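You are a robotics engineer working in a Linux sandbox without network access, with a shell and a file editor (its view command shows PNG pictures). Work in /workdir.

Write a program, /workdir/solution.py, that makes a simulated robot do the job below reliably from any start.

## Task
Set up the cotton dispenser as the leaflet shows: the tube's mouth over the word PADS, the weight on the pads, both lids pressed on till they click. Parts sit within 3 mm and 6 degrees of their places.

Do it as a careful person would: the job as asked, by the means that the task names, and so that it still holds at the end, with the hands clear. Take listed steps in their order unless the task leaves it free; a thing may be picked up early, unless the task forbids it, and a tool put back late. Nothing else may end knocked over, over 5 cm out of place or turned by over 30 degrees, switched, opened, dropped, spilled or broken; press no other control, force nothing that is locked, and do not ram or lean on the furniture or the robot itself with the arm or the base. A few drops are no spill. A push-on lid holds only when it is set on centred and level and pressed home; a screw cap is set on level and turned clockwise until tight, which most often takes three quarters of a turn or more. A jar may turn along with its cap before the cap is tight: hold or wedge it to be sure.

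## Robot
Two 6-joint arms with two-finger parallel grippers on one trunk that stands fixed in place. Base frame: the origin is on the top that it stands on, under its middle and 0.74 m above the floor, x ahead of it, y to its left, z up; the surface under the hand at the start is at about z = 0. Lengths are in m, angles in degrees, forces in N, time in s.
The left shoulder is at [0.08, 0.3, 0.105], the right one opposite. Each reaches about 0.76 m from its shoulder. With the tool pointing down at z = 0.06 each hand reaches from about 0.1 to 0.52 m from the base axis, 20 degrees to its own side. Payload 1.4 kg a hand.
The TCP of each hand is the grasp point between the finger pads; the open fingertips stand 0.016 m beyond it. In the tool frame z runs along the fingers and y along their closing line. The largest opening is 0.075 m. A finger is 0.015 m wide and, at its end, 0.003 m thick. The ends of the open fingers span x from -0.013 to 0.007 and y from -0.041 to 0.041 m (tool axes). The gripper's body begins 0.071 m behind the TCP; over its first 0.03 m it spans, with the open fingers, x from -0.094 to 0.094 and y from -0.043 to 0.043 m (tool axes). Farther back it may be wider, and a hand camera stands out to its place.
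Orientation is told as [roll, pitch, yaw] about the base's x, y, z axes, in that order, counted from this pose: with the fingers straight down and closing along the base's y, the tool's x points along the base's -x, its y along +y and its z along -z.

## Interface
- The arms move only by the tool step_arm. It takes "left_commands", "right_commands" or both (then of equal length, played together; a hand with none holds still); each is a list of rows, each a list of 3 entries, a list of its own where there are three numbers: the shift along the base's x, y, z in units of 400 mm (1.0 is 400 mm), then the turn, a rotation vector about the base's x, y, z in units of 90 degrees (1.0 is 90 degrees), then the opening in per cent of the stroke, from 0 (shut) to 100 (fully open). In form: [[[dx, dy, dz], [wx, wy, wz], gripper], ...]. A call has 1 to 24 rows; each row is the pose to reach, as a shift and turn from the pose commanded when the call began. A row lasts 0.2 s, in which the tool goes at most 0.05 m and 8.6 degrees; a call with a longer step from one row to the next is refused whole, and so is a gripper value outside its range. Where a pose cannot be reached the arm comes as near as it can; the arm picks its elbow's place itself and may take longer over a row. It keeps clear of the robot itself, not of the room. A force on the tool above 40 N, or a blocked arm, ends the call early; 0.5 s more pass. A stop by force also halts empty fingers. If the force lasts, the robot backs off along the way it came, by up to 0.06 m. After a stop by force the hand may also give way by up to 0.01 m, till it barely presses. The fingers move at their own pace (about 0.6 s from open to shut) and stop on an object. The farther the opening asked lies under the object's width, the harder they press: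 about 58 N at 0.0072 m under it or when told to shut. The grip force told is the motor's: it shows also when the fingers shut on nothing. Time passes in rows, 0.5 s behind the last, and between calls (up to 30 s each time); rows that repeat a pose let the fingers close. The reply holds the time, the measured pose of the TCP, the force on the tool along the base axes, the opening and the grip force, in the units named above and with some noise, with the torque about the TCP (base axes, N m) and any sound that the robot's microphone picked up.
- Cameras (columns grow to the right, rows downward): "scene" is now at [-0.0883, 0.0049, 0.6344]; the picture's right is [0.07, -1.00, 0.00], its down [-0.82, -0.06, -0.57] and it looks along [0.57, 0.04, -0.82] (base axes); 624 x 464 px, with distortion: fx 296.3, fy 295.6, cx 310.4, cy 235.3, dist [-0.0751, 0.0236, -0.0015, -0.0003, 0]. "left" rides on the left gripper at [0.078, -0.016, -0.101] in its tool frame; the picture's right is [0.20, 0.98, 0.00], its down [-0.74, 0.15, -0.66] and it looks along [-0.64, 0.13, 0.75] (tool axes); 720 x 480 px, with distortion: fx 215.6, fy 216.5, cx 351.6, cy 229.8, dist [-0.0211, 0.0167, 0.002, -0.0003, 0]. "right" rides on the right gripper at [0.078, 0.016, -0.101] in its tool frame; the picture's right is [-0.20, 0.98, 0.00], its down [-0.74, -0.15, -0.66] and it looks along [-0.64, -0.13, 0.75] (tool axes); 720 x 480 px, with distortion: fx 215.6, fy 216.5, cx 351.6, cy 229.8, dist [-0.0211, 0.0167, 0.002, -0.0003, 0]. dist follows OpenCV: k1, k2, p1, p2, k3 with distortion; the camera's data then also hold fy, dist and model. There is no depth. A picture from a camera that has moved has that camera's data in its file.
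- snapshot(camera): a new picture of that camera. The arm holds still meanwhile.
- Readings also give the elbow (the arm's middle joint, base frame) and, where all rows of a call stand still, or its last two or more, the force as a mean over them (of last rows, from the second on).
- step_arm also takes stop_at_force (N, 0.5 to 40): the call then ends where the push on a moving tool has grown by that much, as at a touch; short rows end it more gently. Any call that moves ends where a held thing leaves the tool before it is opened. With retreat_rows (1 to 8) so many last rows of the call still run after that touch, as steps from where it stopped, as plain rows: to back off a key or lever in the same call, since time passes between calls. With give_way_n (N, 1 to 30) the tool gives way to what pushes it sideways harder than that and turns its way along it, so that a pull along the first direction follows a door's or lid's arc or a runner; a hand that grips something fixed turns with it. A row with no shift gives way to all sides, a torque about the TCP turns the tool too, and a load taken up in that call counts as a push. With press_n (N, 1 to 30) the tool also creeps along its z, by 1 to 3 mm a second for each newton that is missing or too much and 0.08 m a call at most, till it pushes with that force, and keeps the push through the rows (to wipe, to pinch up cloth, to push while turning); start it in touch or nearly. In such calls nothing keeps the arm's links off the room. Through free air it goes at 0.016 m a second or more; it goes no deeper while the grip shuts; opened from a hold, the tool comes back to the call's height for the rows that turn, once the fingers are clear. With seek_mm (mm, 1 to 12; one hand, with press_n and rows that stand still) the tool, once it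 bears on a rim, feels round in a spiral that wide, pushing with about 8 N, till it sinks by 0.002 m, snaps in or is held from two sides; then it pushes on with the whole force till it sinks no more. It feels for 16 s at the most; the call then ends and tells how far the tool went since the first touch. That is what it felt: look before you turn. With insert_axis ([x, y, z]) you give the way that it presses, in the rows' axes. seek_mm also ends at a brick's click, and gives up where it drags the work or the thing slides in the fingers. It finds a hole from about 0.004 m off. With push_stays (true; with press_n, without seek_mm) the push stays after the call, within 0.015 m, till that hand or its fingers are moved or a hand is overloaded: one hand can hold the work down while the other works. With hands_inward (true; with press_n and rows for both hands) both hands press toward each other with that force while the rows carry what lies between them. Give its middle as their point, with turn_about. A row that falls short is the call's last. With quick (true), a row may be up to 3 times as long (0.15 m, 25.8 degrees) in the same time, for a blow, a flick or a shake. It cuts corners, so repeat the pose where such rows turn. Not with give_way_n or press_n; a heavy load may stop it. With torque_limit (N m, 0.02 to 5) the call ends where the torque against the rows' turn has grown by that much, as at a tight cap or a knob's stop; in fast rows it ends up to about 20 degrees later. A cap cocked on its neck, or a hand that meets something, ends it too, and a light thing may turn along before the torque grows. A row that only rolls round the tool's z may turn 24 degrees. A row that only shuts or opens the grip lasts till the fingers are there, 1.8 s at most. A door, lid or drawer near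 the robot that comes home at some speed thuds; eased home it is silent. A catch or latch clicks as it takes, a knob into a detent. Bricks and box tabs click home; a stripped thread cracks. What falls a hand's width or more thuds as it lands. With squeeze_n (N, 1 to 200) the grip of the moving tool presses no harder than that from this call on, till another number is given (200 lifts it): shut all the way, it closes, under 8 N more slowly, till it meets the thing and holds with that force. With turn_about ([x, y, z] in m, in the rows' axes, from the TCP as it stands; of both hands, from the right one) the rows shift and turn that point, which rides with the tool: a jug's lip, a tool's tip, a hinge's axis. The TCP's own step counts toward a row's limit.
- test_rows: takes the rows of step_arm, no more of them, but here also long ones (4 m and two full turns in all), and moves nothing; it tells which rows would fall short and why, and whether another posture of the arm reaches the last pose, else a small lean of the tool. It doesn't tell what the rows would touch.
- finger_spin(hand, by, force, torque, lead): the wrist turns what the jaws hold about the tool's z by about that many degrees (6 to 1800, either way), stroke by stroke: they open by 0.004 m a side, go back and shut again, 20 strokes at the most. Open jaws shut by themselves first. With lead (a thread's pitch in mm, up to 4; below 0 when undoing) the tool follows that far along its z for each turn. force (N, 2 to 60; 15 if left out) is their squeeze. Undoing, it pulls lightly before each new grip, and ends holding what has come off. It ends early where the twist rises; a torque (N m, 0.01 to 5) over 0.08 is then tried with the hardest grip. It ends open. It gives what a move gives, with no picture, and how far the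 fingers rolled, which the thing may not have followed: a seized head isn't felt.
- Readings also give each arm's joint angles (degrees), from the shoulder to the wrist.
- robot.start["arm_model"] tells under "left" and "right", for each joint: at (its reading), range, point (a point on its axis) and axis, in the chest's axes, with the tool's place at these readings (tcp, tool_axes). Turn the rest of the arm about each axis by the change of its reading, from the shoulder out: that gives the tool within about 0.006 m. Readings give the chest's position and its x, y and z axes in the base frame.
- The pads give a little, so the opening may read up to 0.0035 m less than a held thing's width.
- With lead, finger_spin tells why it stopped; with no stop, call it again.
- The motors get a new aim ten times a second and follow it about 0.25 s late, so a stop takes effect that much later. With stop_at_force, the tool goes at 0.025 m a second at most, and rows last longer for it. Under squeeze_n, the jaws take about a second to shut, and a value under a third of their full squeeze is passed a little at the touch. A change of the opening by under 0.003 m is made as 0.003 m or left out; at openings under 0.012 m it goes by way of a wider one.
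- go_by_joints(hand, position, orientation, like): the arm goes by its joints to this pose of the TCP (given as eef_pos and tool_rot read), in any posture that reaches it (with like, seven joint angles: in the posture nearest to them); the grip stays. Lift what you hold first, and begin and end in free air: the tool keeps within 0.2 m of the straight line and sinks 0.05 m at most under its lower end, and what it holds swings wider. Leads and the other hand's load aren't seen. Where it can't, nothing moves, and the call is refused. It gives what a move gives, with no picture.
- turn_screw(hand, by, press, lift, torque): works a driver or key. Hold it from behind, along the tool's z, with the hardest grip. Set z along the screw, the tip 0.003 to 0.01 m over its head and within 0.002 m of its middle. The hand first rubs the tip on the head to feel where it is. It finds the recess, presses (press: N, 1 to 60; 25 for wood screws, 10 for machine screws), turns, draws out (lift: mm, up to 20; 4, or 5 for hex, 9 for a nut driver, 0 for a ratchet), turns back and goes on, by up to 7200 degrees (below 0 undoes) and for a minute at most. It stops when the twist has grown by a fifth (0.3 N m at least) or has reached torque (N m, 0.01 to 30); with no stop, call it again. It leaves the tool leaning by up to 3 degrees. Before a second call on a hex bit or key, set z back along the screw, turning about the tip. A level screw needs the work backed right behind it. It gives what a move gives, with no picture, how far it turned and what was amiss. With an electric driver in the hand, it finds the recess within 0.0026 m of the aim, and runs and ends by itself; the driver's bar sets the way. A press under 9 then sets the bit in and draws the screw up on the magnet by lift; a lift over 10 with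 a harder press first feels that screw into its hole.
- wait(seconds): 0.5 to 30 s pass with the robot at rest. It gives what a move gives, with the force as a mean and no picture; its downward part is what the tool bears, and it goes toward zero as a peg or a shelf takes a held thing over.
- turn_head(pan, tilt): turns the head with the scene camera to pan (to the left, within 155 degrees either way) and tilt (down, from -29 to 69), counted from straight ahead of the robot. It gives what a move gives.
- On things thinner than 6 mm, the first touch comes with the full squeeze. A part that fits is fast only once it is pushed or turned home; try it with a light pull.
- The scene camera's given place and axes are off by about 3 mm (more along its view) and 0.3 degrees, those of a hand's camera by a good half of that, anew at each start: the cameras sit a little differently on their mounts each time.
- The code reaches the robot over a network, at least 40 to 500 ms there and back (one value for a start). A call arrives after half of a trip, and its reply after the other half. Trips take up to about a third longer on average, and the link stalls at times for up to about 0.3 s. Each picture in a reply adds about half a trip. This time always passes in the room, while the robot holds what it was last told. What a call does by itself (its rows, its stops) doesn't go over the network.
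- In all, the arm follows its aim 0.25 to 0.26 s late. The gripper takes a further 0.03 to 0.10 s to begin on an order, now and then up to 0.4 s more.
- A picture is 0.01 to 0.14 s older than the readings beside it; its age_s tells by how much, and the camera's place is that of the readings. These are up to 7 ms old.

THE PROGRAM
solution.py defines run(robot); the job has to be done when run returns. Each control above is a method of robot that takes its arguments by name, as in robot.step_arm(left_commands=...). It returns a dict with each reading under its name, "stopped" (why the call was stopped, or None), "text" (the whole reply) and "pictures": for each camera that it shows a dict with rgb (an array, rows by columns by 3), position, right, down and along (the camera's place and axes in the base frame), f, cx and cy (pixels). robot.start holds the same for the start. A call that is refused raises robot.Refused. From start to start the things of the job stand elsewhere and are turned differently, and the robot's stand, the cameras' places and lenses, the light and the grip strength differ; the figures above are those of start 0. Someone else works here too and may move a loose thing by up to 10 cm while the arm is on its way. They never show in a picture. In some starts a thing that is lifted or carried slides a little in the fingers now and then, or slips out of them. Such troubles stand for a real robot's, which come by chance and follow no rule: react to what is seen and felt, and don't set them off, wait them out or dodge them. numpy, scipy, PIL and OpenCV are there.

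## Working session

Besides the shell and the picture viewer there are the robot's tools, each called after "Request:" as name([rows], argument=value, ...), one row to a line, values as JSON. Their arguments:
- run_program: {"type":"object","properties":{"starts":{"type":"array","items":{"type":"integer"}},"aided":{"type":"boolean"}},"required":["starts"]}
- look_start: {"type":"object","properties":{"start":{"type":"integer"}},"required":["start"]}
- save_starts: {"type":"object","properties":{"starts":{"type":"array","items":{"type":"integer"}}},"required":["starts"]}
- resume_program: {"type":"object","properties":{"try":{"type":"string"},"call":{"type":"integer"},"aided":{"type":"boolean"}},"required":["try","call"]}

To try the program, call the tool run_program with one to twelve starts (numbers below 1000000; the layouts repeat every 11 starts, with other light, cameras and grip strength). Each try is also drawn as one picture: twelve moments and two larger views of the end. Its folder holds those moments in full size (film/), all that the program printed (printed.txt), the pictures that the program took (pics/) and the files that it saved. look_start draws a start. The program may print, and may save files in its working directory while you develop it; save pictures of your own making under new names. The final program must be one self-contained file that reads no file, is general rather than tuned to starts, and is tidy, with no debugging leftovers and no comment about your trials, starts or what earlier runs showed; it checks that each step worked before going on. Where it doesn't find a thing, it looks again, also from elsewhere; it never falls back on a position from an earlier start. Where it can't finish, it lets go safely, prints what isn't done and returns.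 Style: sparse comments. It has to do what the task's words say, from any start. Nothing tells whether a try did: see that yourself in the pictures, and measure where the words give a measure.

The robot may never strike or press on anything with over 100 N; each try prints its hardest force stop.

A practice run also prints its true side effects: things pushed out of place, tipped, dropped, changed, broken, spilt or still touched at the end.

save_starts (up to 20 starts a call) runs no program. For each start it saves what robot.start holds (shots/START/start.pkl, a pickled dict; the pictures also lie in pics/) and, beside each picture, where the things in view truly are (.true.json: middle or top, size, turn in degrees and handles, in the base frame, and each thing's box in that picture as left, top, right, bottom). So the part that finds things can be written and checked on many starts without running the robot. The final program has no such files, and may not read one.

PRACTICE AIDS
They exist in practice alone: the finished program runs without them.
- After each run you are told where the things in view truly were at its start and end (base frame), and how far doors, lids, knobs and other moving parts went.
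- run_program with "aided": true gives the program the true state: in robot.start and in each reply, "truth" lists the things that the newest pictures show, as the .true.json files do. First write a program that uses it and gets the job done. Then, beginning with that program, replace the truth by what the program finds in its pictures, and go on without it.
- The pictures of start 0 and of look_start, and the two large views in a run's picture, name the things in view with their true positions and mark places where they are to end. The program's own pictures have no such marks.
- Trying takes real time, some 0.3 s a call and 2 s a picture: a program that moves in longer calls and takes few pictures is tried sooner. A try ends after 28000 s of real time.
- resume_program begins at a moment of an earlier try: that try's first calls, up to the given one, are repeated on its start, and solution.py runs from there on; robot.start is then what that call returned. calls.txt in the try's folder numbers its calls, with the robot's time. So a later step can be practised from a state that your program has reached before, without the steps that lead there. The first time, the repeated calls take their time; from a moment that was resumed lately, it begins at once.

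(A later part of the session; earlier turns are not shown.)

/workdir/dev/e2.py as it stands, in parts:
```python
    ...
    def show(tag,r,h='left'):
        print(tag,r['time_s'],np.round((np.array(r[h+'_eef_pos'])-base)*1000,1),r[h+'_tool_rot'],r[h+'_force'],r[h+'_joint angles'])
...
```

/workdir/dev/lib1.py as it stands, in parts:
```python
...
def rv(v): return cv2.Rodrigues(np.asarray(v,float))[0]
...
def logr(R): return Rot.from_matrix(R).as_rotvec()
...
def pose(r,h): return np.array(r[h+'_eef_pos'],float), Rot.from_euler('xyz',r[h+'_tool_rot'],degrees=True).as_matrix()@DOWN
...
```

View /workdir/v/a.png

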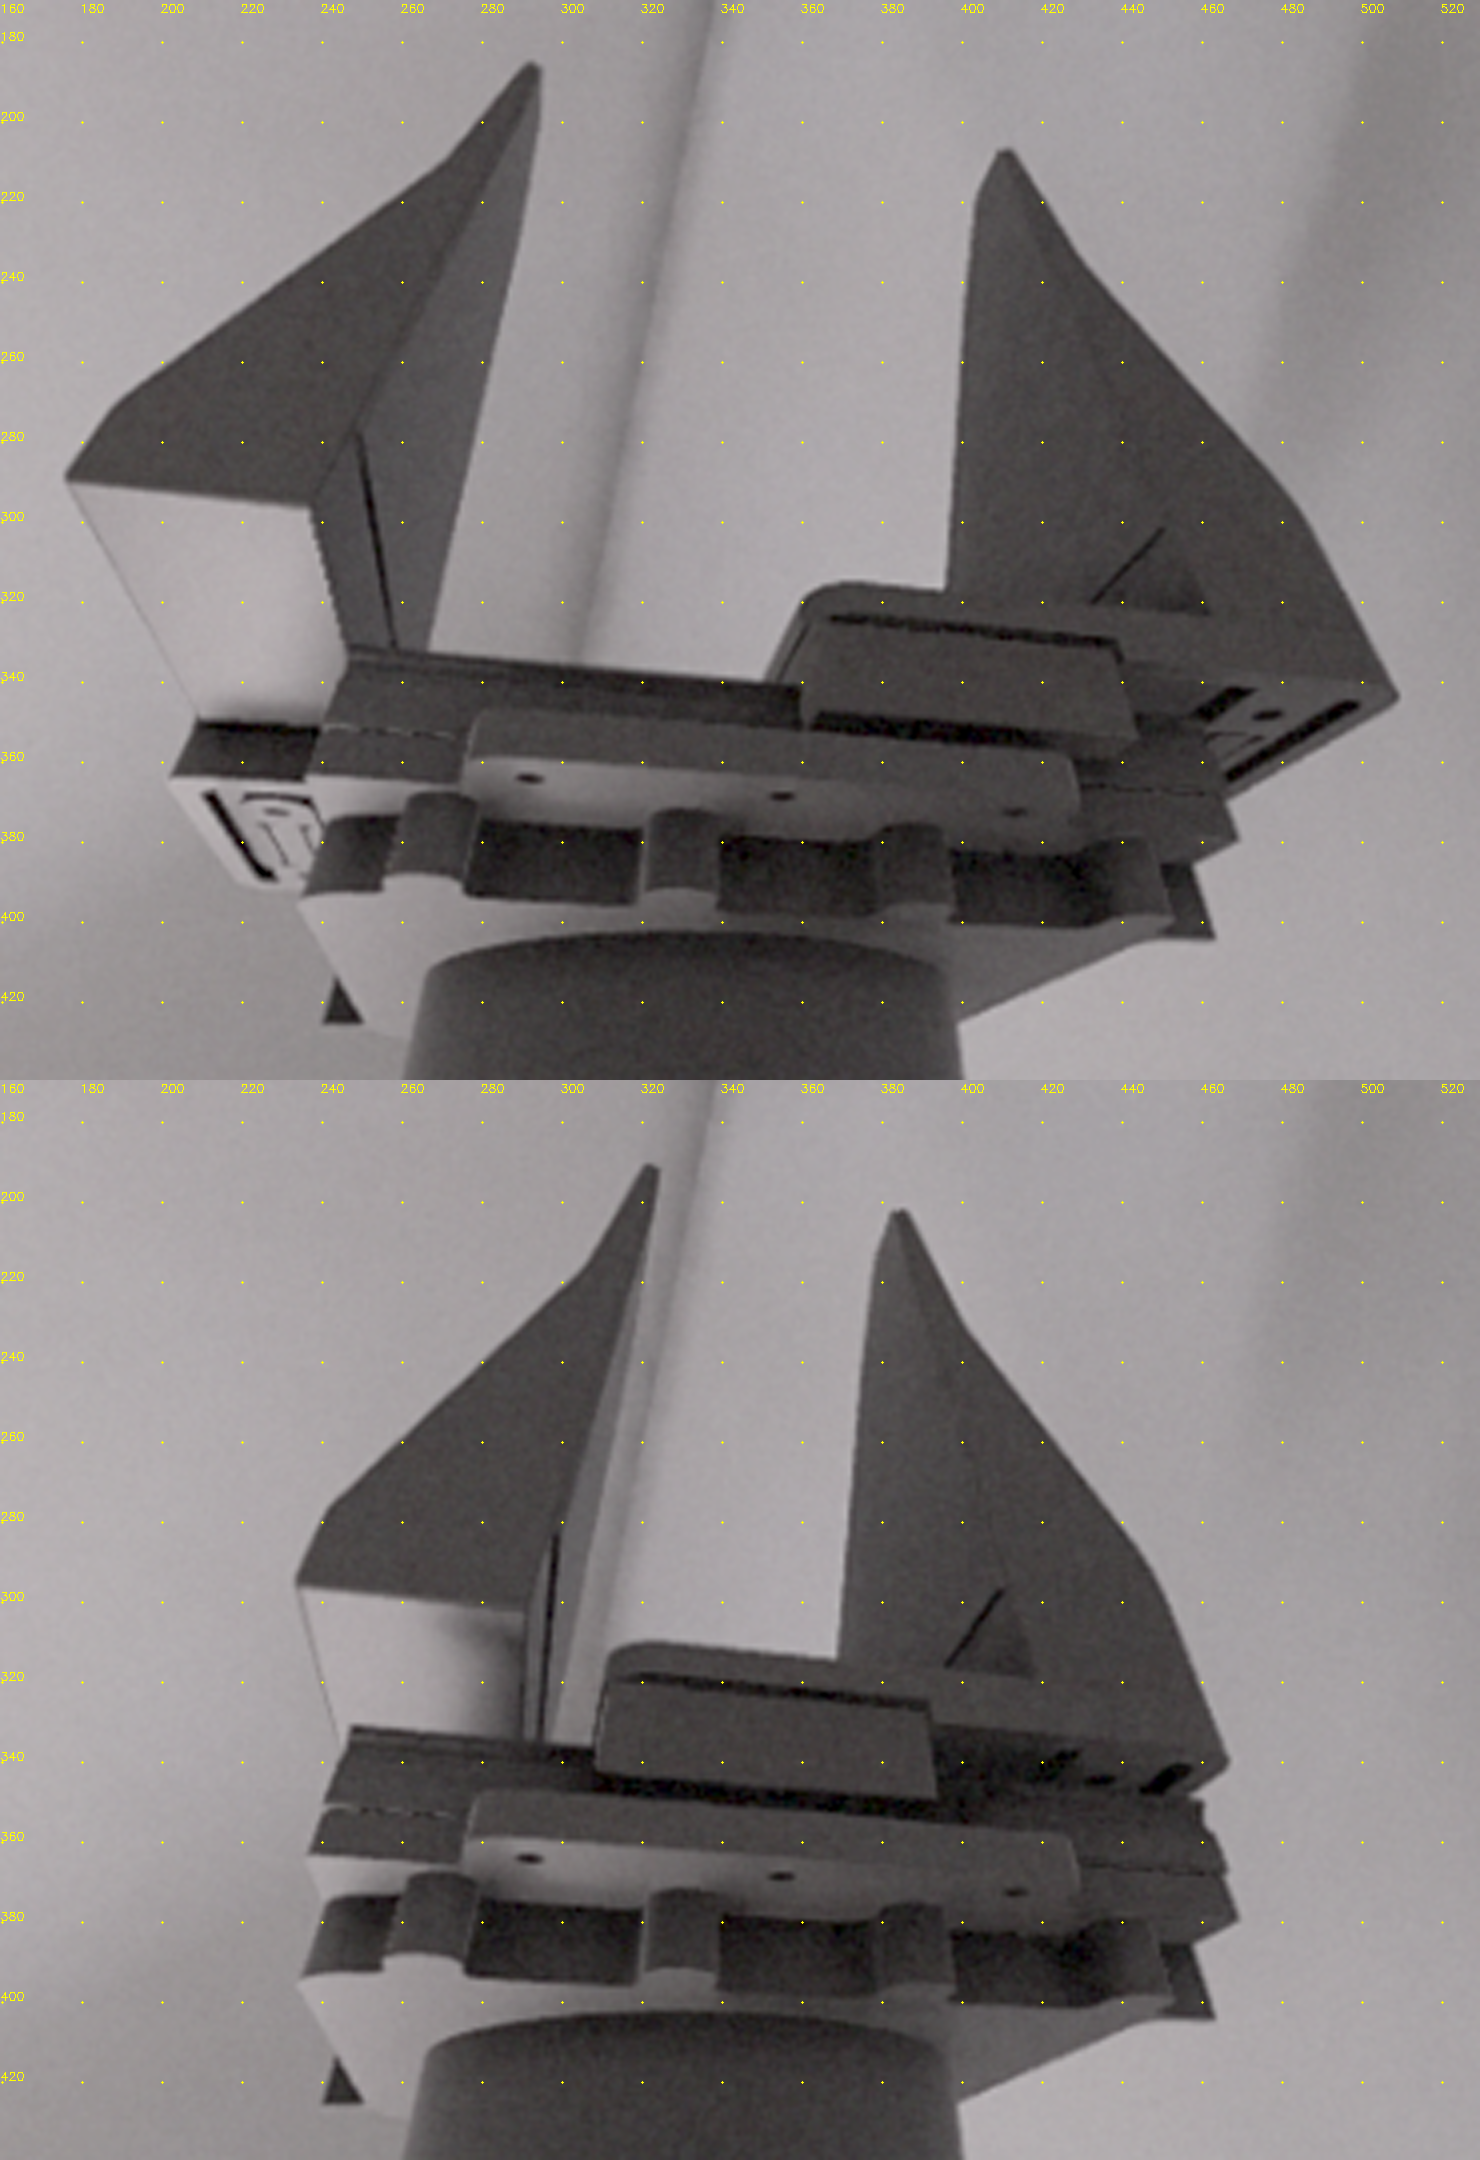

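```bash
cd /workdir; python3 - <<'E'
import sys;sys.path.insert(0,'dev')
from lib1 import *
np.set_printoptions(precision=4)
M={}
for h in('left','right'):
  A=[];tips=[]
  for s in range(20):
    d=pickle.load(open(f'shots/{s}/start.pkl','rb'))
    p,R=pose(d,h);P=d['pictures'][h]
    A.append(np.r_[R.T@(P['position']-p),logr(R.T@np.c_[P['right'],P['down'],P['along']])])
    g=np.log(P['rgb'].astype(np.float32).mean(2)+5)
    g=cv2.GaussianBlur(g,(0,0),1.2);g=np.hypot(*np.gradient(g))[340:420,260:450]
    if s==0:g0=g[6:-6,6:-6]
    m=cv2.matchTemplate(g,g0,cv2.TM_CCOEFF_NORMED);m=cv2.resize(m,None,fx=11,fy=11,interpolation=cv2.INTER_LANCZOS4);tips.append((np.array(cv2.minMaxLoc(m)[3])-5)/11-6)
  A=np.array(A);print(h,A.mean(0),A.std(0));print(np.round(np.array(tips).T,1));M[h]=A.mean(0)
K=np.array([[215.6,0,351.6],[0,216.5,229.8],[0,0,1]]);D=np.array([-0.0211,0.0167,0.002,-0.0003,0])
def ray(X,Y):
    u=cv2.undistortPoints(np.array([[[160+(X-1.5)/4,170+(Y-1.5)/4]]]),K,D)[0,0]
    d=rv(M['left'][3:])@np.r_[u,1];return d/np.linalg.norm(d)
def tri(a,b,sg):
    S=0;t=0
    for px,w in((a,.075),(b,.038)):
        d=ray(*px);o=M['left'][:3]-[0,sg*w/2,0];N=np.eye(3)-np.outer(d,d);S=S+N;t=t+N@o
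    return np.round(np.linalg.solve(S,t)*1000,1)
for a,b in (((532,62),(651,83)),((445,160),(586,185)),((115,402),(330,425)),((65,477),(296,503)),((310,507),(525,532))):print('A',tri(a,b,-1))
for a,b in (((1006,148),(899,129)),((976,195),(876,175)),((1082,255),(966,243)),((1290,490),(1147,475)),((1399,697),(1230,683)),((805,597),(610,575))):print('B',tri(a,b,1))
def pl(px,y):
    d=ray(*px);o=M['left'][:3];return np.round((o+d*(y-o[1])/d[1])*1000,1)
print([pl(p,-.0375) for p in((542,70),(541,110),(522,240),(428,650),(360,425),(480,185))])
print([pl(p,.0375) for p in((998,150),(976,195),(962,370),(945,590))])
E
```

```text
left [ 0.0777 -0.0163 -0.1011 -0.5994 -0.488   1.3036] [0.0006 0.0005 0.0002 0.0016 0.0012 0.0008]
[[ 0.   4.6 -0.1 -2.6  1.7 -0.2  6.4 -6.4 -4.6 -6.3 -2.5 -6.4 -6.4 -2.5 -6.4 -6.4 -6.3 -6.2 -6.4 -6.4]
 [ 0.   6.3  6.3  3.7  5.3  3.1 -6.4  6.4  4.7  2.5  1.7  6.4  5.3  6.4  0.5  6.4  6.4  6.4  6.4 -0.1]]
right [ 0.0776  0.0162 -0.1023 -0.5148 -0.6325  1.6898] [0.0005 0.0004 0.0003 0.0017 0.0015 0.0009]
[[ 0.  -6.4  4.5  0.2  6.4 -0.1  4.3  6.4  5.4  6.4  6.2 -0.1  4.8  0.2 -2.7  6.4  6.4 -3.1  6.4  1.3]
 [ 0.  -4.1  6.4 -1.1 -6.4 -5.1 -6.3 -3.6 -6.4  6.4  3.2 -6.4 -3.2 -6.3 -6.4 -0.8 -3.7  5.2 -4.4  6.4]]
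A [ 5.1 -1.  17.5]
A [ 4.1 -6.9 -8.9]
A [  5.6 -23.8 -52.2]
A [  4.8 -24.  -59.6]
A [  4.4  -4.3 -59.8]
B [ 5.4  1.5 16.5]
B [-6.6  1.4 19.2]
B [ 1.5 10.7 -4.3]
B [  3.2  24.9 -43.8]
B [  2.5  25.8 -66.4]
B [  1.  -34.2 -61.4]
[array([  2. , -37.5,  20.7]), array([ -6.1, -37.5,  21.3]), array([-23.8, -37.5,   8.4]), array([-47.9, -37.5, -49.2]), array([ 14. , -37.5, -57.4]), array([  8.8, -37.5, -18.2])]
[array([ 5.2, 37.5, 15.7]), array([-4.7, 37.5, 16.2]), array([-23.2,  37.5,  -7.4]), array([-44.2,  37.5, -34.8])]
```

```bash
cd /workdir; python3 - <<'E'
import cv2,numpy as np
rows=[]
for h,box in(('left',(270,175,430,235)),('right',(275,175,435,235))):
  t=[]
  for s in range(10):
    im=cv2.imread(f'shots/{s}/pics/000_{h}.png');x0,y0,x1,y1=box
    c=cv2.resize(im[y0:y1,x0:x1],None,fx=3,fy=3,interpolation=cv2.INTER_CUBIC)
    for p in (((292.5,185.3),(411,206.7)) if h=='left' else((293,205),(411,184))):
        cv2.drawMarker(c,(int((p[0]-x0)*3+1),int((p[1]-y0)*3+1)),(0,255,255),0,7)
    t.append(c)
  rows+=[np.vstack(t[:5]),np.vstack(t[5:])]
cv2.imwrite('v/a.png',np.hstack(rows))
E
```

```text
(no output)
```

View /workdir/v/a.png

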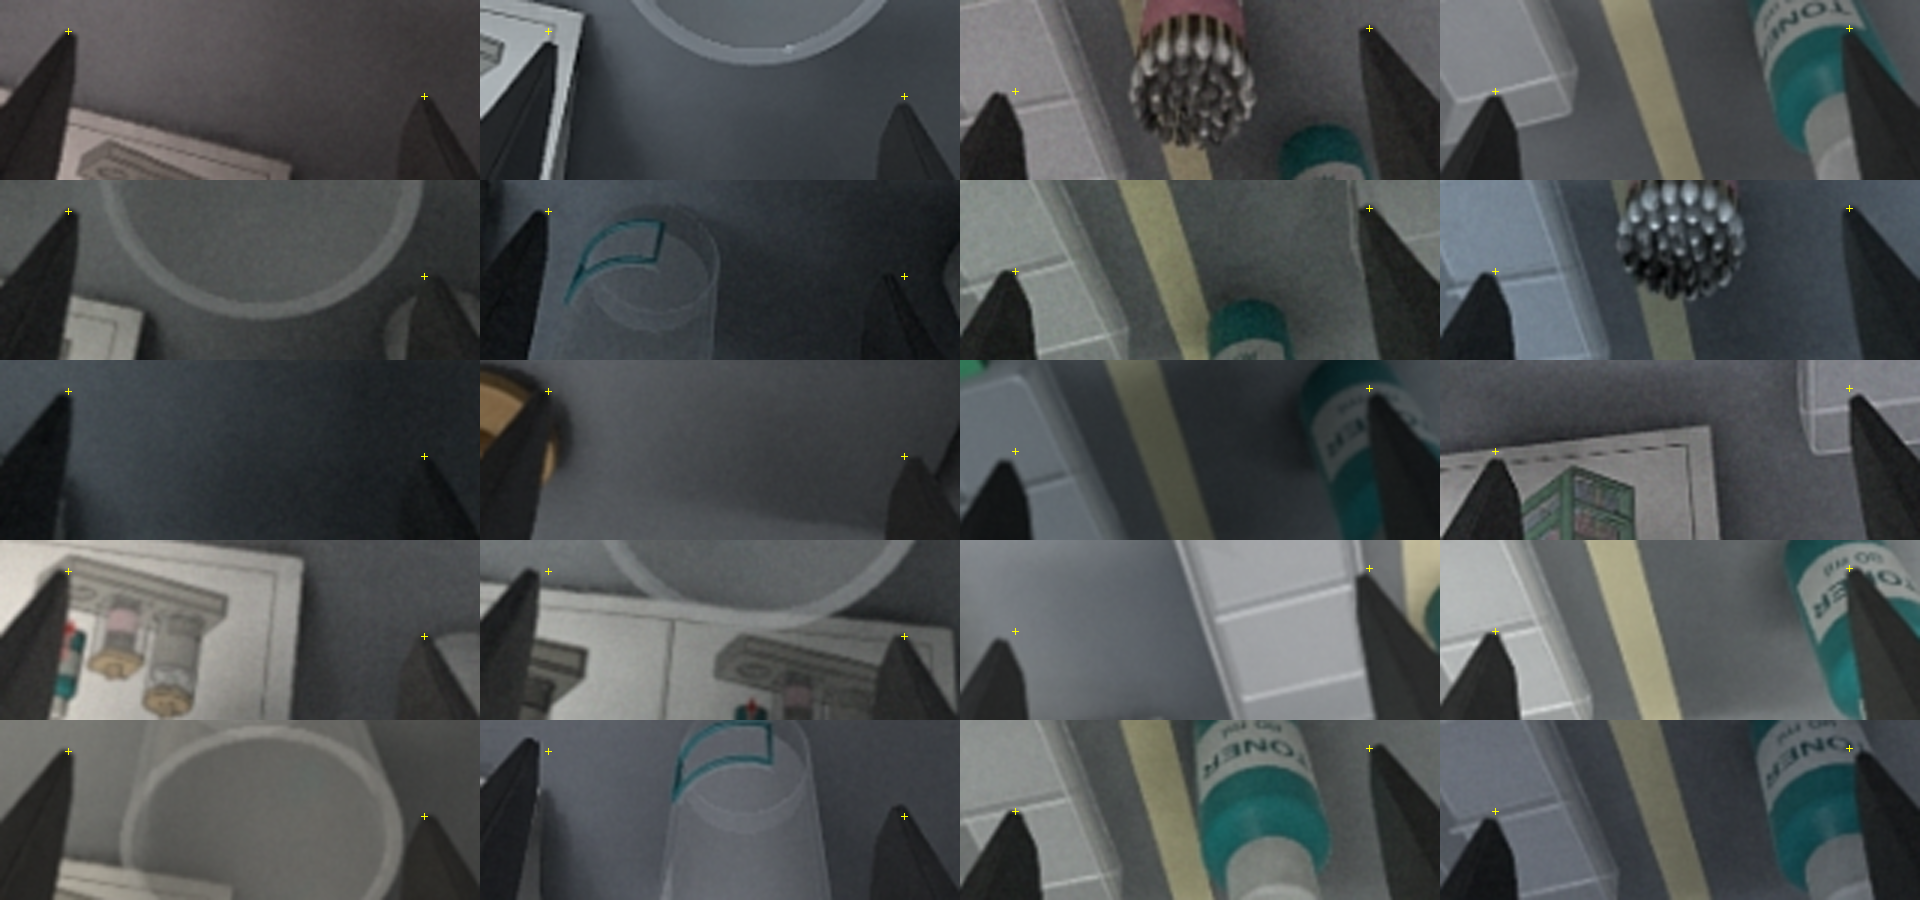

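```bash
cd /workdir; cat > dev/crops.py <<'E'
import sys;sys.path.insert(0,'dev')
from lib1 import *
L=[x for x in pickle.load(open('runs/006_start0/log.pkl','rb')) if x[0].startswith('snap')]
T={t['name']:t for x in L for t in x[1]['truth']}
tiles=[]
for i,(t,r,c) in enumerate(L):
    _,h,n=t.split(' ',2)
    if n not in T or i not in eval(sys.argv[1]):continue
    P=r['pictures'][h];R=np.c_[P['right'],P['down'],P['along']]
    c=np.array(T[n]['centre'])-P['position'];d=np.linalg.norm(c);z=c/d;x=np.cross(z,[0,0,1]);x/=np.linalg.norm(x)
    V=np.c_[x,np.cross(z,x),z];S=470;f=S*d/np.linalg.norm(T[n]['size'])/1.05
    K=np.array([[P['f'],0,P['cx']],[0,P['fy'],P['cy']],[0,0,1]])
    m=cv2.initUndistortRectifyMap(K,P['dist'],V.T@R,np.array([[f,0,S/2],[0,f,S/2],[0,0,1]]),(S,S),cv2.CV_32FC1)
    im=cv2.remap(P['rgb'][...,::-1],*m,cv2.INTER_CUBIC).astype(float)
    lo,hi=np.percentile(im[100:-100,150:-150],[1,99.5]);im=np.clip((im-lo)/(hi-lo)*200+30,0,255).astype(np.uint8)
    cv2.putText(im,f'{i} {n}',(3,14),0,.5,(0,255,255));tiles.append(im)
while len(tiles)%4:tiles.append(tiles[0]*0)
cv2.imwrite('v/a.png',np.vstack([np.hstack(tiles[i:i+4]) for i in range(0,len(tiles),4)]))
print([(i,x[0][5:]) for i,x in enumerate(L) if i==0 or L[i-1][0]!=x[0]])
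E
python3 dev/crops.py "[31,32,33,35,37,40,43,44,67,68,69,71,74,77,81,82]"
```

```text
[(0, 'left grip 0'), (1, 'left grip 50'), (2, 'left grip 100'), (3, 'right grip 0'), (4, 'right grip 50'), (5, 'right grip 100'), (6, 'scene '), (7, 'right other'), (8, 'left other'), (9, 'right other'), (10, 'left other'), (11, 'left dispenser block'), (31, 'left pad tube'), (36, 'left cotton pad stack'), (39, 'left round bamboo lid'), (42, 'left steel weight'), (46, 'right dispenser block'), (66, 'right square bud jar'), (73, 'right toner bottle'), (76, 'right cotton bud sheaf'), (79, 'right square bamboo lid')]
```

View /workdir/v/a.png

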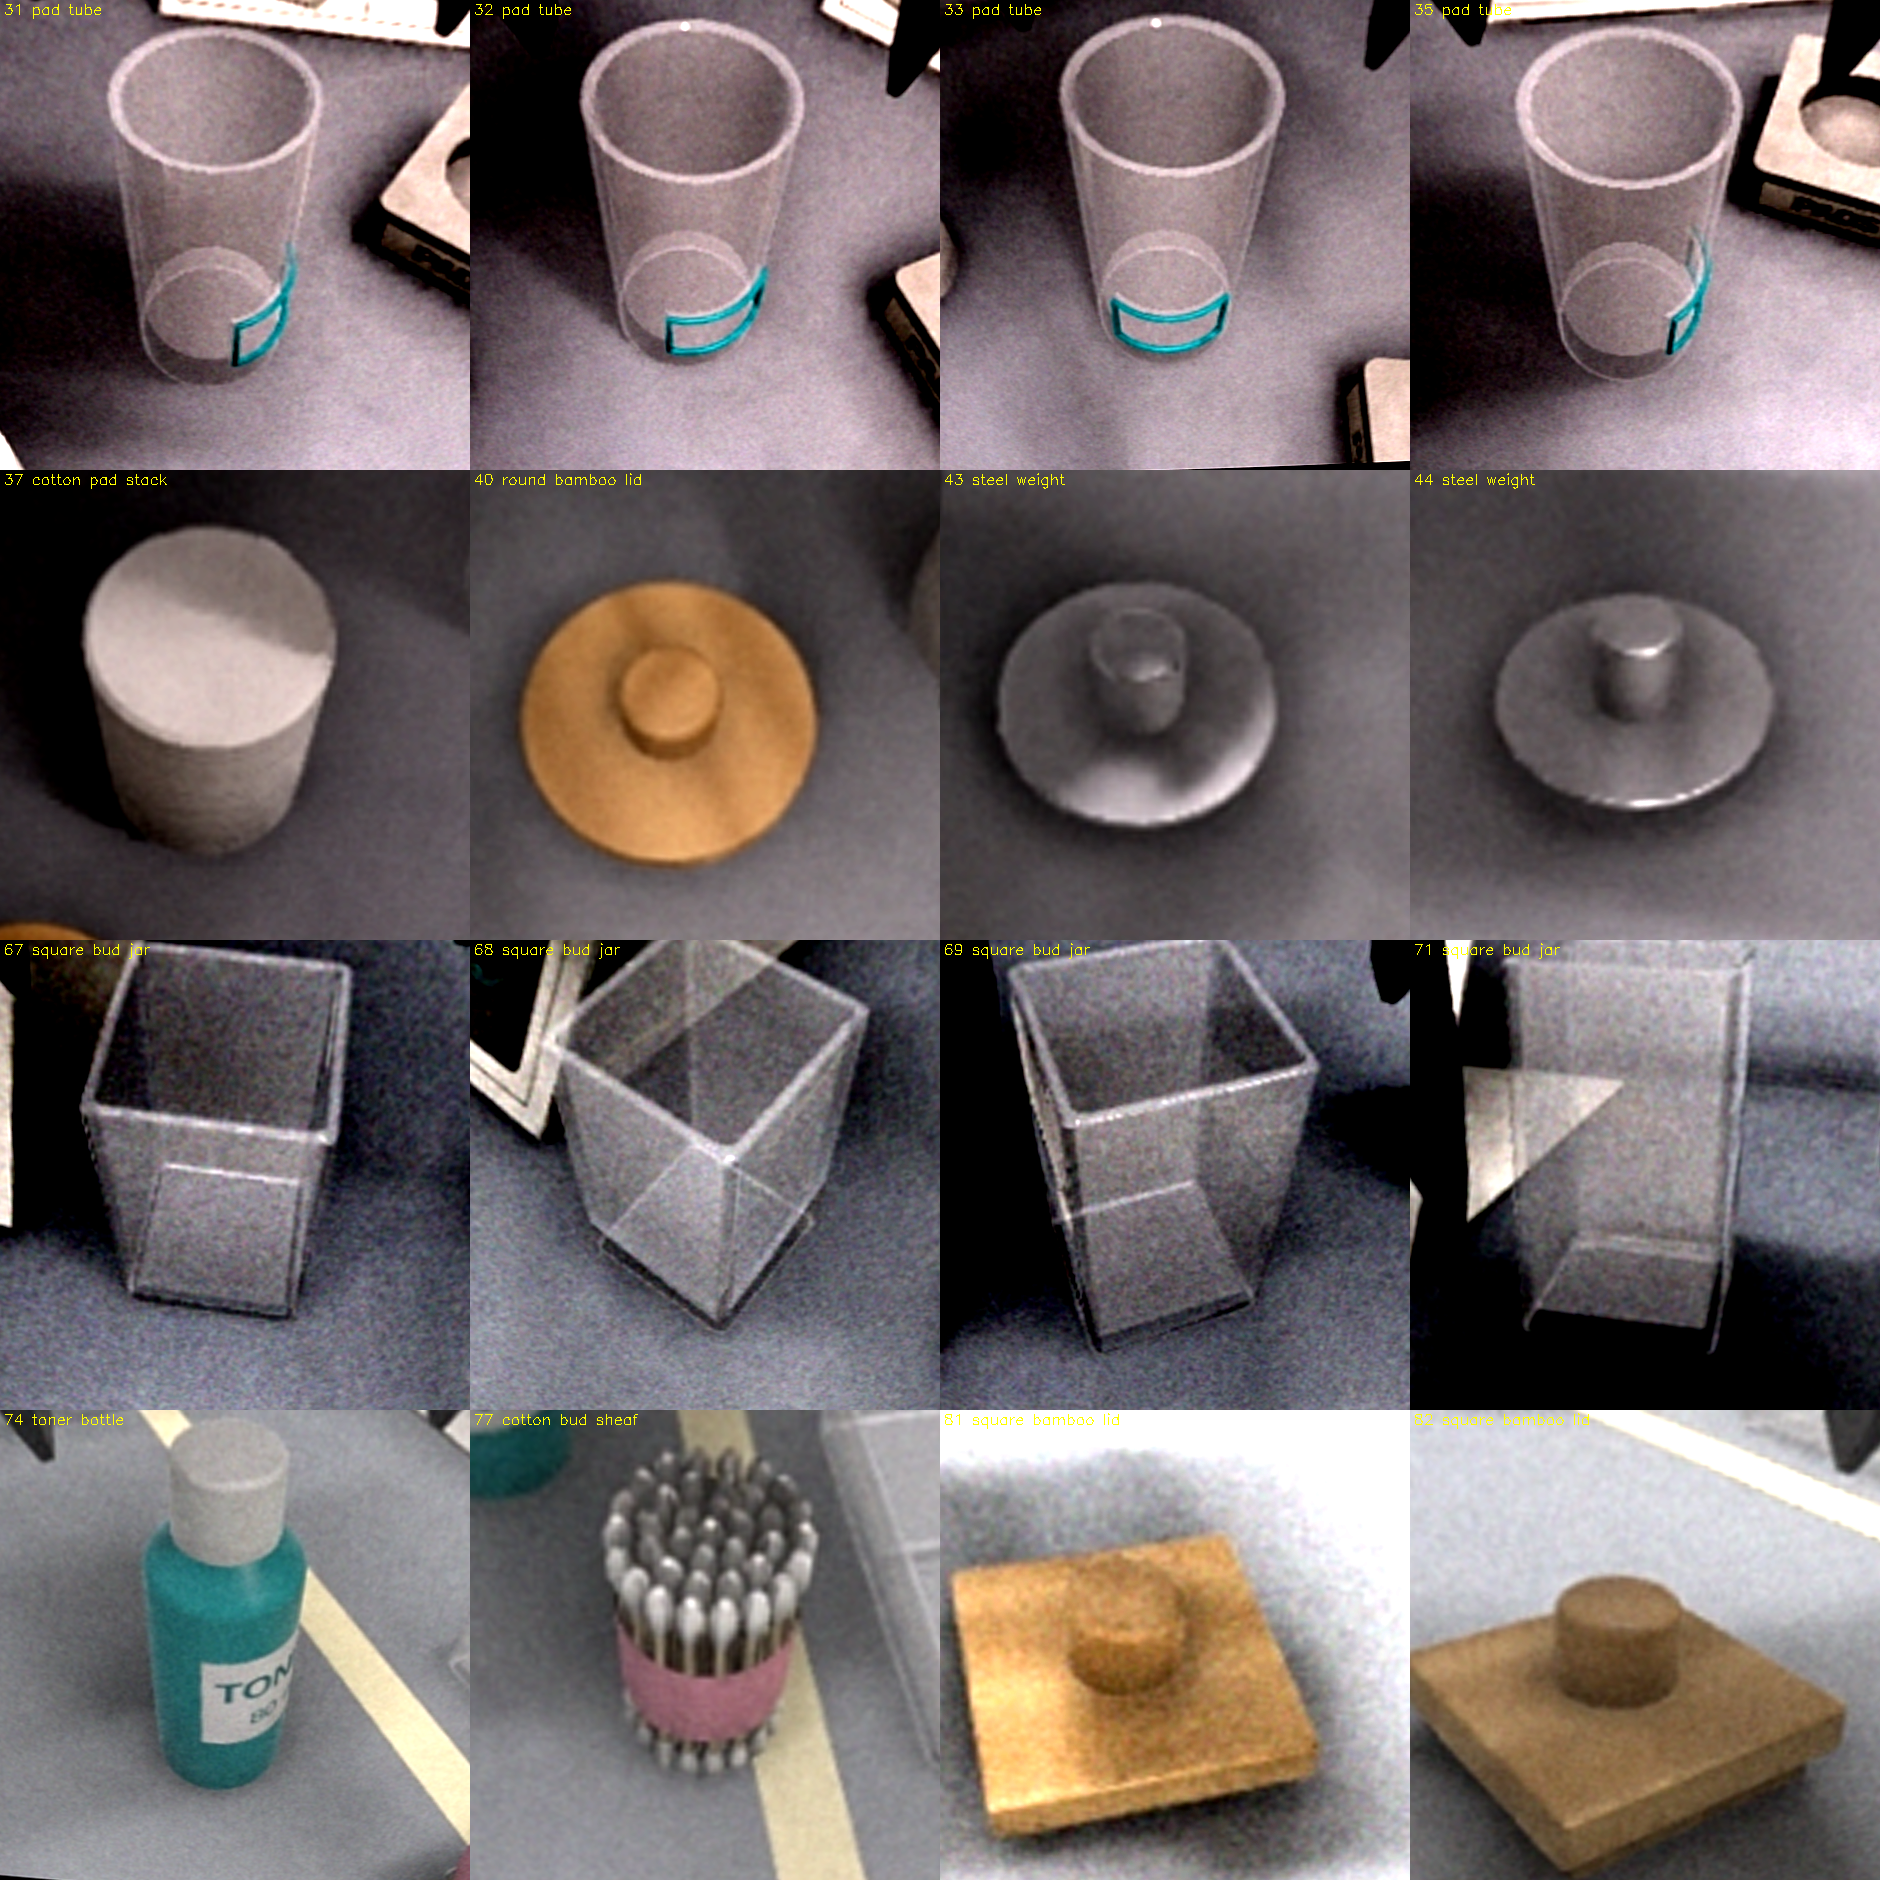

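```bash
mkdir -p /workdir/src; cd /workdir; cat > src/a_geom.py <<'E'
"""Assembles the cotton dispenser: tube, pads, weight, round lid, jar, buds, square lid, toner.

Edge models of the parts are fitted to the pictures. One Kalman filter holds the parts' poses
together with the errors of arms and cameras, and every grasp and insertion is aimed by it.
Poses are 4x4 matrices in metres; a part's origin is the middle of its foot, its front is -y.
"""
import cv2
import numpy as np
from scipy.spatial.transform import Rotation

MM = 1e-3
DEG = np.pi / 180
UP = np.array([0.0, 0.0, 1.0])
DOWN = np.diag([-1.0, 1.0, -1.0])
SIDES = {'left': 1, 'right': -1}


# ---------------------------------------------------------------- geometry

def rot(v):
    return cv2.Rodrigues(np.asarray(v, float))[0]


def rotvec(R):
    return Rotation.from_matrix(R).as_rotvec()


def frame(p=(0, 0, 0), R=None):
    T = np.eye(4)
    T[:3, 3] = p
    if R is not None:
        T[:3, :3] = R
    return T


def upright(x, y, z=0.0, yaw=0.0):
    return frame((x, y, z), rot(UP * yaw))


def twist(v):
    return frame(v[:3], rot(v[3:]))


def untwist(T):
    return np.r_[T[:3, 3], rotvec(T[:3, :3])]


def inv(T):
    return frame(-T[:3, :3].T @ T[:3, 3], T[:3, :3].T)


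def apply(T, P):
    return P @ T[:3, :3].T + T[:3, 3]


def raised(T, dz):
    return frame(UP * dz) @ T


def unit(v):
    return v / np.maximum(np.linalg.norm(v, axis=-1, keepdims=True), 1e-12)


def wrap(a, period=2 * np.pi):
    return (a + period / 2) % period - period / 2


def yaw_of(T):
    return np.arctan2(T[1, 0] - T[0, 1], T[0, 0] + T[1, 1])


def lean_of(T):
    return np.arccos(np.clip(T[2, 2], -1, 1))


E
cat > src/b_shape.py <<'E'
# ---------------------------------------------------------------- models of the parts

# Kinds of edge: any step, a step that is brighter on the inside, a bright line, a teal line.
STEP, BRIGHT, RIM, TEAL = range(4)


class Shape:
    """Edges and opaque solids of a part, given in millimetres."""

    def __init__(self, spacing=4.0):
        self.spacing = spacing
        self.rows = np.zeros((0, 12))
        self.barrels = []
        self.solids = []

    @staticmethod
    def _rows(P, along, out, kind, width, weight):
        one = np.ones((len(P), 1))
        return np.hstack([P * MM, along * one * MM, out * one, one * [kind, width * MM, weight]])

    def _line(self, a, b, out, kind, width=0.0, weight=1.0):
        a, b = np.array(a, float), np.array(b, float)
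        n = max(1, round(np.linalg.norm(b - a) / self.spacing))
        P = a + np.outer((np.arange(n) + 0.5) / n, b - a)
        return self._rows(P, (b - a) / n, unit(np.array(out, float)), kind, width, weight)

    def line(self, a, b, out, kind=STEP, width=0.0, weight=1.0):
        self.rows = np.vstack([self.rows, self._line(a, b, out, kind, width, weight)])
        return self

    def ring(self, r, z, kind=STEP, width=0.0, weight=1.0, at=(0, 0), arc=180.0, sign=1):
        n = max(6, round(2 * arc * DEG * r / self.spacing))
        a = ((np.arange(n) + 0.5) / n * 2 - 1) * arc * DEG
        out = np.c_[np.sin(a), -np.cos(a), 0 * a]
        along = np.cross(UP, out) * 2 * arc * DEG * r / n
        rows = self._rows(out * r + [*at, z], along, out * sign, kind, width, weight)
        self.rows = np.vstack([self.rows, rows])
        return self

    def rect(self, hx, hy, z, kind=STEP, width=0.0, weight=1.0, at=(0, 0), cut=1.0, sign=1):
        c = np.array([*at, z])
        for s in (-1, 1):
            self.line(c + [cut - hx, s * hy, 0], c + [hx - cut, s * hy, 0], (0, s * sign, 0), kind, width, weight)
            self.line(c + [s * hx, cut - hy, 0], c + [s * hx, hy - cut, 0], (s * sign, 0, 0), kind, width, weight)
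        return self

    def window(self, r, arc, z0, z1, kind, width=0.0, weight=1.0):
        for s in (-1, 1):
            x, y = s * r * np.sin(arc * DEG), -r * np.cos(arc * DEG)
            self.line((x, y, z0 + 1), (x, y, z1 - 1), (-s * y, s * x, 0), kind, width, weight)
        return self.ring(r, z0, kind, width, weight, arc=arc - 2).ring(r, z1, kind, width, weight, arc=arc - 2)

    def barrel(self, r, z0, z1, kind=STEP, weight=1.0, square=False):
        self.barrels.append((r, z0, z1, kind, weight, square))
        return self

    def solid(self, hx, hy, z0, z1):
        """A box, or a cylinder of radius hx where hy is 0."""
        self.solids.append(np.array([hx, hy, z0, z1]) * MM)
        return self

    def cylinder(self, r, z0, z1, weight=1.0, foot=1.0):
        if foot:
            self.ring(r, z0, weight=weight * foot)
        return self.ring(r, z1, weight=weight).barrel(r, z0, z1, weight=weight).solid(r, 0, z0, z1)

    def edges(self, eye):
        """All edge samples, with the outlines of the upright walls as seen from eye."""
        rows = [self.rows]
        far, toward = np.hypot(*eye[:2]) / MM, np.arctan2(eye[1], eye[0])
        for r, z0, z1, kind, weight, square in self.barrels:
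            if far < 1.5 * r:
                continue
            if square:
                C = r * np.array([[1, 1], [1, -1], [-1, 1], [-1, -1.0]])
                d = eye[:2] / MM - C
                a = wrap(np.arctan2(d[:, 1], d[:, 0]) - toward)
                ends = C[[a.argmin(), a.argmax()]]
            else:
                a = toward + np.array([-1, 1]) * np.arccos(r / far)
                ends = r * np.c_[np.cos(a), np.sin(a)]
            rows += [self._line((*e, z0), (*e, z1), (*e, 0), kind, 0, weight) for e in ends]
        return np.vstack(rows)

    def hides(self, eye, P, shrink=0.0, reach=1.0):
        """Which rays from eye through the points P meet a solid before reach."""
        d = P - eye
        d = np.where(np.abs(d) < 1e-9, 1e-9, d)
        hit = np.zeros(len(P), bool)
        for hx, hy, z0, z1 in self.solids:
            spans = [(np.array([[z0 + shrink], [z1 - shrink]]) - eye[2]) / d[:, 2]]
            if hy:
                spans += [(np.array([[shrink - h], [h - shrink]]) - eye[i]) / d[:, i] for i, h in enumerate((hx, hy))]
            else:
                a, b = (d[:, :2] ** 2).sum(1), d[:, :2] @ eye[:2]
                root = np.sqrt(np.maximum(b * b - a * (eye[:2] @ eye[:2] - (hx - shrink) ** 2), 0))
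                spans.append(np.array([-b - root, -b + root]) / a)
            spans = np.array(spans)
            hit |= np.maximum(spans.min(1).max(0), 0) < np.minimum(spans.max(1).min(0), reach)
        return hit


E
cat > src/d_view.py <<'E'
# ---------------------------------------------------------------- fitting models to pictures

class View:
    """One picture, and the fitting of edge models to it."""

    def __init__(self, name, picture):
        self.name = name
        rgb = np.asarray(picture['rgb'], np.float32)
        self.size = np.array(rgb.shape[1::-1])
        self.focal = np.array([picture['f'], picture.get('fy', picture['f'])])
        self.centre = np.array([picture['cx'], picture['cy']])
        self.dist = np.array(picture.get('dist', np.zeros(5)), float)
        axes = np.c_[picture['right'], picture['down'], picture['along']]
        self.told = frame(picture['position'], Rotation.from_matrix(axes).as_matrix())
        grey = rgb.mean(2) + 1
        lit = grey > np.percentile(grey, 35)
        self.level = float(np.median(grey[lit]))
        self.rgb = cv2.GaussianBlur(rgb / np.median(rgb[lit] / grey[lit, None], 0), (0, 0), 0.6)
        grey = self.rgb.mean(2)
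        self.noise = max(0.5, 1.48 * float(np.median(np.abs(grey[:, 2:] - grey[:, :-2])[lit[:, 2:]])))
        self.covered = np.zeros(grey.shape, np.uint8)

    def project(self, P):
        z = np.maximum(P[..., 2], 1e-3)
        x, y = np.clip(P[..., 0] / z, -4, 4), np.clip(P[..., 1] / z, -4, 4)
        k1, k2, p1, p2, k3 = self.dist
        r2 = x * x + y * y
        k = 1 + r2 * (k1 + r2 * (k2 + r2 * k3))
        u = x * k + 2 * p1 * x * y + p2 * (r2 + 2 * x * x)
        v = y * k + 2 * p2 * x * y + p1 * (r2 + 2 * y * y)
        return np.stack([u, v], -1) * self.focal + self.centre

    def sample(self, uv, image=None):
        image = self.rgb if image is None else image
        flat = uv.reshape(-1, 2).astype(np.float32)
        n = len(flat)
        grid = np.pad(flat, ((0, -n % 1024), (0, 0))).reshape(-1, 1024, 2)
        out = cv2.remap(image, grid, None, cv2.INTER_LINEAR, borderMode=cv2.BORDER_REPLICATE)
        return out.reshape((-1,) + image.shape[2:])[:n].reshape(uv.shape[:-1] + image.shape[2:])

    def shows(self, P, uv, masked=True):
        seen = (P[..., 2] > 0.015) & (uv > 4).all(-1) & (uv < self.size - 5).all(-1)
        return seen & (self.sample(uv, self.covered) == 0) if masked else seen

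    def outline(self, shape, M, screens=(), masked=True):
        """The edge samples of a shape at pose M (camera frame) that this picture can show."""
        eye = inv(M)[:3, 3]
        E = shape.edges(eye)
        P = apply(M, E[:, :3])
        seen = self.shows(P, self.project(P), masked) & ~shape.hides(eye, E[:, :3], 0.1 * MM)
        for other, pose in screens:
            back = inv(pose)
            seen &= ~other.hides(back[:3, 3], apply(back, P), -0.7 * MM, 0.98)
        ray = E[:, :3] - eye
        across = np.cross(unit(ray), unit(E[:, 3:6]))
        seen &= np.linalg.norm(across, axis=1) > 0.2
        pixel = unit(across) * (P[:, 2] ** 2 / np.linalg.norm(P, axis=1) / self.focal[0])[:, None]
        for s in (-1, 1):  # an inner edge right beside the outline can't be told from it
            near, far = (shape.hides(eye, E[:, :3] + s * k * pixel, reach=9) for k in (0.5, 3.0))
            seen &= far | ~near
        return E[seen]

    def trace(self, E, M):
        """Pixels, tangents, outward normals, line widths, and pixel motion per twist of the part."""
        R = M[:3, :3]
        P = apply(M, E[:, :3])
        uv = self.project(P)
        D = np.stack([self.project(P + 1e-5 * R[:, i]) - uv for i in range(3)], 2) / 1e-5
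        along = np.einsum('nij,nj->ni', D, E[:, 3:6])
        normal = unit(along[:, ::-1] * [1, -1])
        out = np.einsum('ni,nij,nj->n', normal, D, E[:, 6:9])
        normal *= np.where(out < 0, -1, 1)[:, None]
        gain = np.linalg.norm(np.einsum('ni,nij->nj', normal, D), axis=1)
        width = E[:, 10] * np.where(E[:, 9] == RIM, np.abs(out), gain)
        return uv, along, normal, width, np.concatenate([D, np.cross(E[:, None, :3], D)], 2)

    def contrast(self, kind, at, normal, width, along=None, image=None, reach=1.0):
        """Edge strength, in units of noise, at pixels at[sample, trial]."""
        out = np.zeros(at.shape[:2], np.float32)
        for k in np.unique(kind):
            i = kind == k
            n = normal[i] if normal.ndim == 3 else normal[i, None]
            taps = [0] if along is None else [t * along[i, None] for t in (-0.4, -0.2, 0, 0.2, 0.4)]

            def colour(offset):
                return sum(self.sample(at[i] + offset * n + t) for t in taps) / len(taps)

            if k in (STEP, BRIGHT):
                d = colour(-reach) - colour(reach)
                grey = d.mean(-1)
                out[i] = grey if k == BRIGHT else np.sqrt(grey ** 2 + 2 * d.var(-1))
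            else:
                mix = np.float32([1 / 3, 1 / 3, 1 / 3] if k == RIM else [-1, 0.4, 0.3])
                w = width[i].reshape(i.sum(), -1, 1)
                middle = (colour(w / 4) + colour(-w / 4)) @ mix / 2
                a, b = (middle - colour(s * (w / 2 + 1.3 * reach)) @ mix for s in (-1, 1))
                out[i] = (a + b) / 2 - 0.25 * np.abs(a - b)
                out[i] = np.where(np.minimum(a, b) > 0, out[i], 0)
        return np.maximum(out, 0) / self.noise

    def match(self, E, M, reach):
        """For each sample: offset to the likeliest edge along its normal, trust in it, Jacobian."""
        uv, along, normal, width, J = self.trace(E, M)
        d = np.arange(-reach - 0.5, reach + 0.6, 0.5)
        c = self.contrast(E[:, 9], uv[:, None] + d[:, None] * normal[:, None], normal, width, along)
        mid = c[:, 1:-1]
        peak = (mid >= c[:, :-2]) & (mid > c[:, 2:])
        merit = peak * mid / (mid + 8) * np.exp(-0.5 * (d[1:-1] / (0.7 * reach)) ** 2)
        i, k = np.arange(len(E)), merit.argmax(1) + 1
        a, b, e = c[i, k - 1], c[i, k], c[i, k + 1]
        offset = d[k] + 0.25 * np.clip((a - e) / np.minimum(a - 2 * b + e, -1e-6), -1, 1)
        trust = (merit.max(1) > 0) * b ** 3 / (b ** 3 + 2.2 ** 3)
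        return offset, trust, np.einsum('ni,nij->nj', normal, J)

    def refine(self, shape, M0, prior, start, screens=(), masked=True, reaches=(4, 3, 2, 2)):
        """Pulls the pose onto the nearest edges. Gives a Fit, or None where too little shows."""
        stiff, M = np.linalg.inv(prior), start
        for reach in reaches:
            E = self.outline(shape, M, screens, masked)
            if len(E) < 12:
                return None
            offset, trust, J = self.match(E, M, reach)
            away, step = untwist(inv(M0) @ M), np.zeros(6)
            for scale in np.geomspace(reach * 0.7, max(0.45, reach * 0.2), 5):
                agree = trust / (1 + ((offset - J @ step) / scale / 1.5) ** 2) ** 2
                w = agree * E[:, 11] / 0.6 ** 2
                step = np.linalg.solve(J.T * w @ J + stiff, J.T @ (w * offset) - stiff @ away)
            M = M @ twist(step)
        w *= min(1.0, 250 / max(w.sum(), 1e-6))
        away, info = untwist(inv(M0) @ M), J.T * w @ J
        return Fit(M, info, info @ away + J.T @ (w * (offset - J @ step)), len(E),
                   float(agree @ E[:, 11] / E[:, 11].sum()), float(away @ stiff @ away))

    def fit(self, shape, M, prior, screens=(), masked=True):
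        """Best pose near M, where prior is the covariance of M's error as a twist of the part."""
        E = self.outline(shape, M, screens, masked)
        if len(E) < 12:
            return None
        E = E[::len(E) // 130 + 1]
        uv, _, normal, width, J = self.trace(E, M)
        shift = J.mean(0)
        spread = shift @ prior @ shift.T
        span = np.minimum(3.2 * np.sqrt(np.diag(spread)), 60)
        starts = [M]
        if span.max() > 3:
            pitch = max(1.0, span.max() / 25)
            grid = np.stack(np.meshgrid(*(np.arange(-s, s + pitch, pitch) for s in span)), -1).reshape(-1, 2)
            pull = grid @ np.linalg.inv(spread)
            cost = (pull * grid).sum(1)
            grid, steps, cost = grid[cost < 12], pull[cost < 12] @ shift @ prior, cost[cost < 12]
            at = uv[:, None] + np.einsum('nij,kj->nki', J, steps)
            c = self.contrast(E[:, 9], at, normal, width, image=cv2.GaussianBlur(self.rgb, (0, 0), 1.1), reach=1.6)
            score = E[:, 11] @ (c / (c + 3)) / E[:, 11].sum() - 0.003 * cost
            for _ in range(3):
                if len(score) and score.max() > 0:
                    k = score.argmax()
                    starts.append(M @ twist(steps[k]))
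                    score[np.linalg.norm(grid - grid[k], axis=1) < 4] = 0
        fits = [self.refine(shape, M, prior, s, screens, masked, (5, 4, 3) if span.max() > 12 else (3,)) for s in starts]
        fits = [self.refine(shape, M, prior, f.pose, screens, masked, (2,)) for f in fits if f]
        best = max(filter(None, fits), key=lambda f: f.quality - 0.003 * f.strain, default=None)
        return best and self.refine(shape, M, prior, best.pose, screens, masked, (3, 2, 2))


E
sed -i 's/^import cv2$/from collections import namedtuple\n\nimport cv2/' src/a_geom.py
python3 - <<'E'
s=open('/workdir/src/d_view.py').read()
s=s.replace('class View:',"Fit = namedtuple('Fit', 'pose info pull count quality strain')\n\n\nclass View:",1)
open('/workdir/src/d_view.py','w').write(s)
E
cat > dev/cal.py <<'E'
import pickle,sys,time
for f in ('a_geom','b_shape','d_view'): exec(open(f'/workdir/src/{f}.py').read())
np.set_printoptions(precision=2,suppress=True,linewidth=170)
LOG=pickle.load(open('runs/006_start0/log.pkl','rb'))
L=[(x[0],x[1],LOG[i-1][1]) for i,x in enumerate(LOG) if x[0].startswith('snap')]
T={t['name']:t for x in L[:40][::-1] for t in x[1]['truth']}
def truth(n): t=T[n];return upright(*t['centre'][:2],0,t['yaw']*DEG)
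def view(i):
    h=L[i][0].split()[1];v=View(h,L[i][1]['pictures'][h])
    if h!='scene':
        poly=np.array([(292,180),(299,186),(272,326),(355,310),(390,310),(399,215),(411,201),(490,290),(516,345),(470,410),(410,430),(410,480),(245,480),(195,365),(170,288),(186,265)])
        if h=='right': poly=poly*[-1,1]+[700,0]
        cv2.fillPoly(v.covered,[poly],255)
    return v
def draw(v,items,s=3,crop=True,size=None):
    im=np.clip(v.rgb[...,::-1]*110/v.level,0,255).astype(np.uint8)
    U=[v.project(apply(M,v.outline(sh,M)[:,:3])) for sh,M in items];A=np.vstack(U)
    lo=np.maximum(A.min(0)-12,0).astype(int);hi=np.minimum(A.max(0)+12,v.size).astype(int)
    if not crop: lo=lo*0;hi=v.size
    if size: s=size/(hi-lo).max()
    im=cv2.resize(im[lo[1]:hi[1],lo[0]:hi[0]],None,fx=s,fy=s,interpolation=cv2.INTER_CUBIC)
    for u in A: cv2.circle(im,tuple(np.round(((u-lo+.5)*s-.5)*8).astype(int)),9,(0,255,255),-1,cv2.LINE_AA,3)
    return im
def sheet(tiles,cols,name='a'):
    h=max(t.shape[0] for t in tiles);w=max(t.shape[1] for t in tiles)
    W=np.zeros((h*((len(tiles)+cols-1)//cols),w*cols,3),np.uint8)
    for k,t in enumerate(tiles):W[k//cols*h:k//cols*h+t.shape[0],k%cols*w:k%cols*w+t.shape[1]]=t
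    cv2.imwrite(f'/workdir/v/{name}.png',W)
def camprior(M,mm=6,deg=2.5):
    H=np.array([untwist(inv(M)@twist(e*1e-5)@M)/1e-5 for e in np.eye(6)]).T
    return H@np.diag([mm*MM]*3+[deg*DEG]*3)**2@H.T+np.diag([1e-8]*5+[1e-4])
E
cat > dev/a2.py <<'E'
exec(open('dev/cal.py').read())
sh=Shape(6).rect(102,46,28,cut=6).rect(102,46,0,cut=6,weight=.3).solid(102,46,0,28)
tiles=[]
for i in (11,15,16,17,50,51):
    v=view(i);M=inv(v.told)@truth('dispenser block');t=time.time()
    f=v.fit(sh,M,camprior(M));print(i,f.quality,f.strain,f.count,time.time()-t,untwist(M@inv(f.pose))/np.r_[[MM]*3,[DEG]*3])
    if i in(16,51):
        tiles.append(draw(v,[(sh,f.pose)],size=880))
        X,Y=np.meshgrid(np.arange(-110,110,.25),np.arange(55,-55,-.25))
        im=v.sample(v.project(apply(f.pose,np.stack([X,Y,X*0+28],-1)*MM)))[...,::-1]
        tiles.append(np.clip(im*110/v.level,0,255).astype(np.uint8))
sheet(tiles,2)
E
python3 dev/a2.py
```

```text
11 0.9680038995473662 2.0037475055141822 58 0.048003196716308594 [-3.93 -1.56 -6.19 -0.22 -0.48 -1.62]
15 0.539362484526587 2.088950930279175 116 0.07837843894958496 [ 3.6   1.7  -3.31  0.95 -1.96 -2.  ]
16 0.48438989039568714 1.371454371544012 107 0.06675052642822266 [ 2.    0.43 -3.58  0.71 -1.53 -1.71]
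17 0.8672974827754495 1.3645559643511027 101 0.057126760482788086 [-0.28  0.05 -5.23  1.01 -0.12 -1.68]
50 0.7846462598679993 2.6900767281760283 66 0.045549869537353516 [-4.38 -0.52  2.04  2.79 -1.1  -1.92]
51 0.8569230928129227 2.7116408881355434 62 0.043801307678222656 [-5.43 -0.4   1.25  2.69 -1.   -1.88]
```

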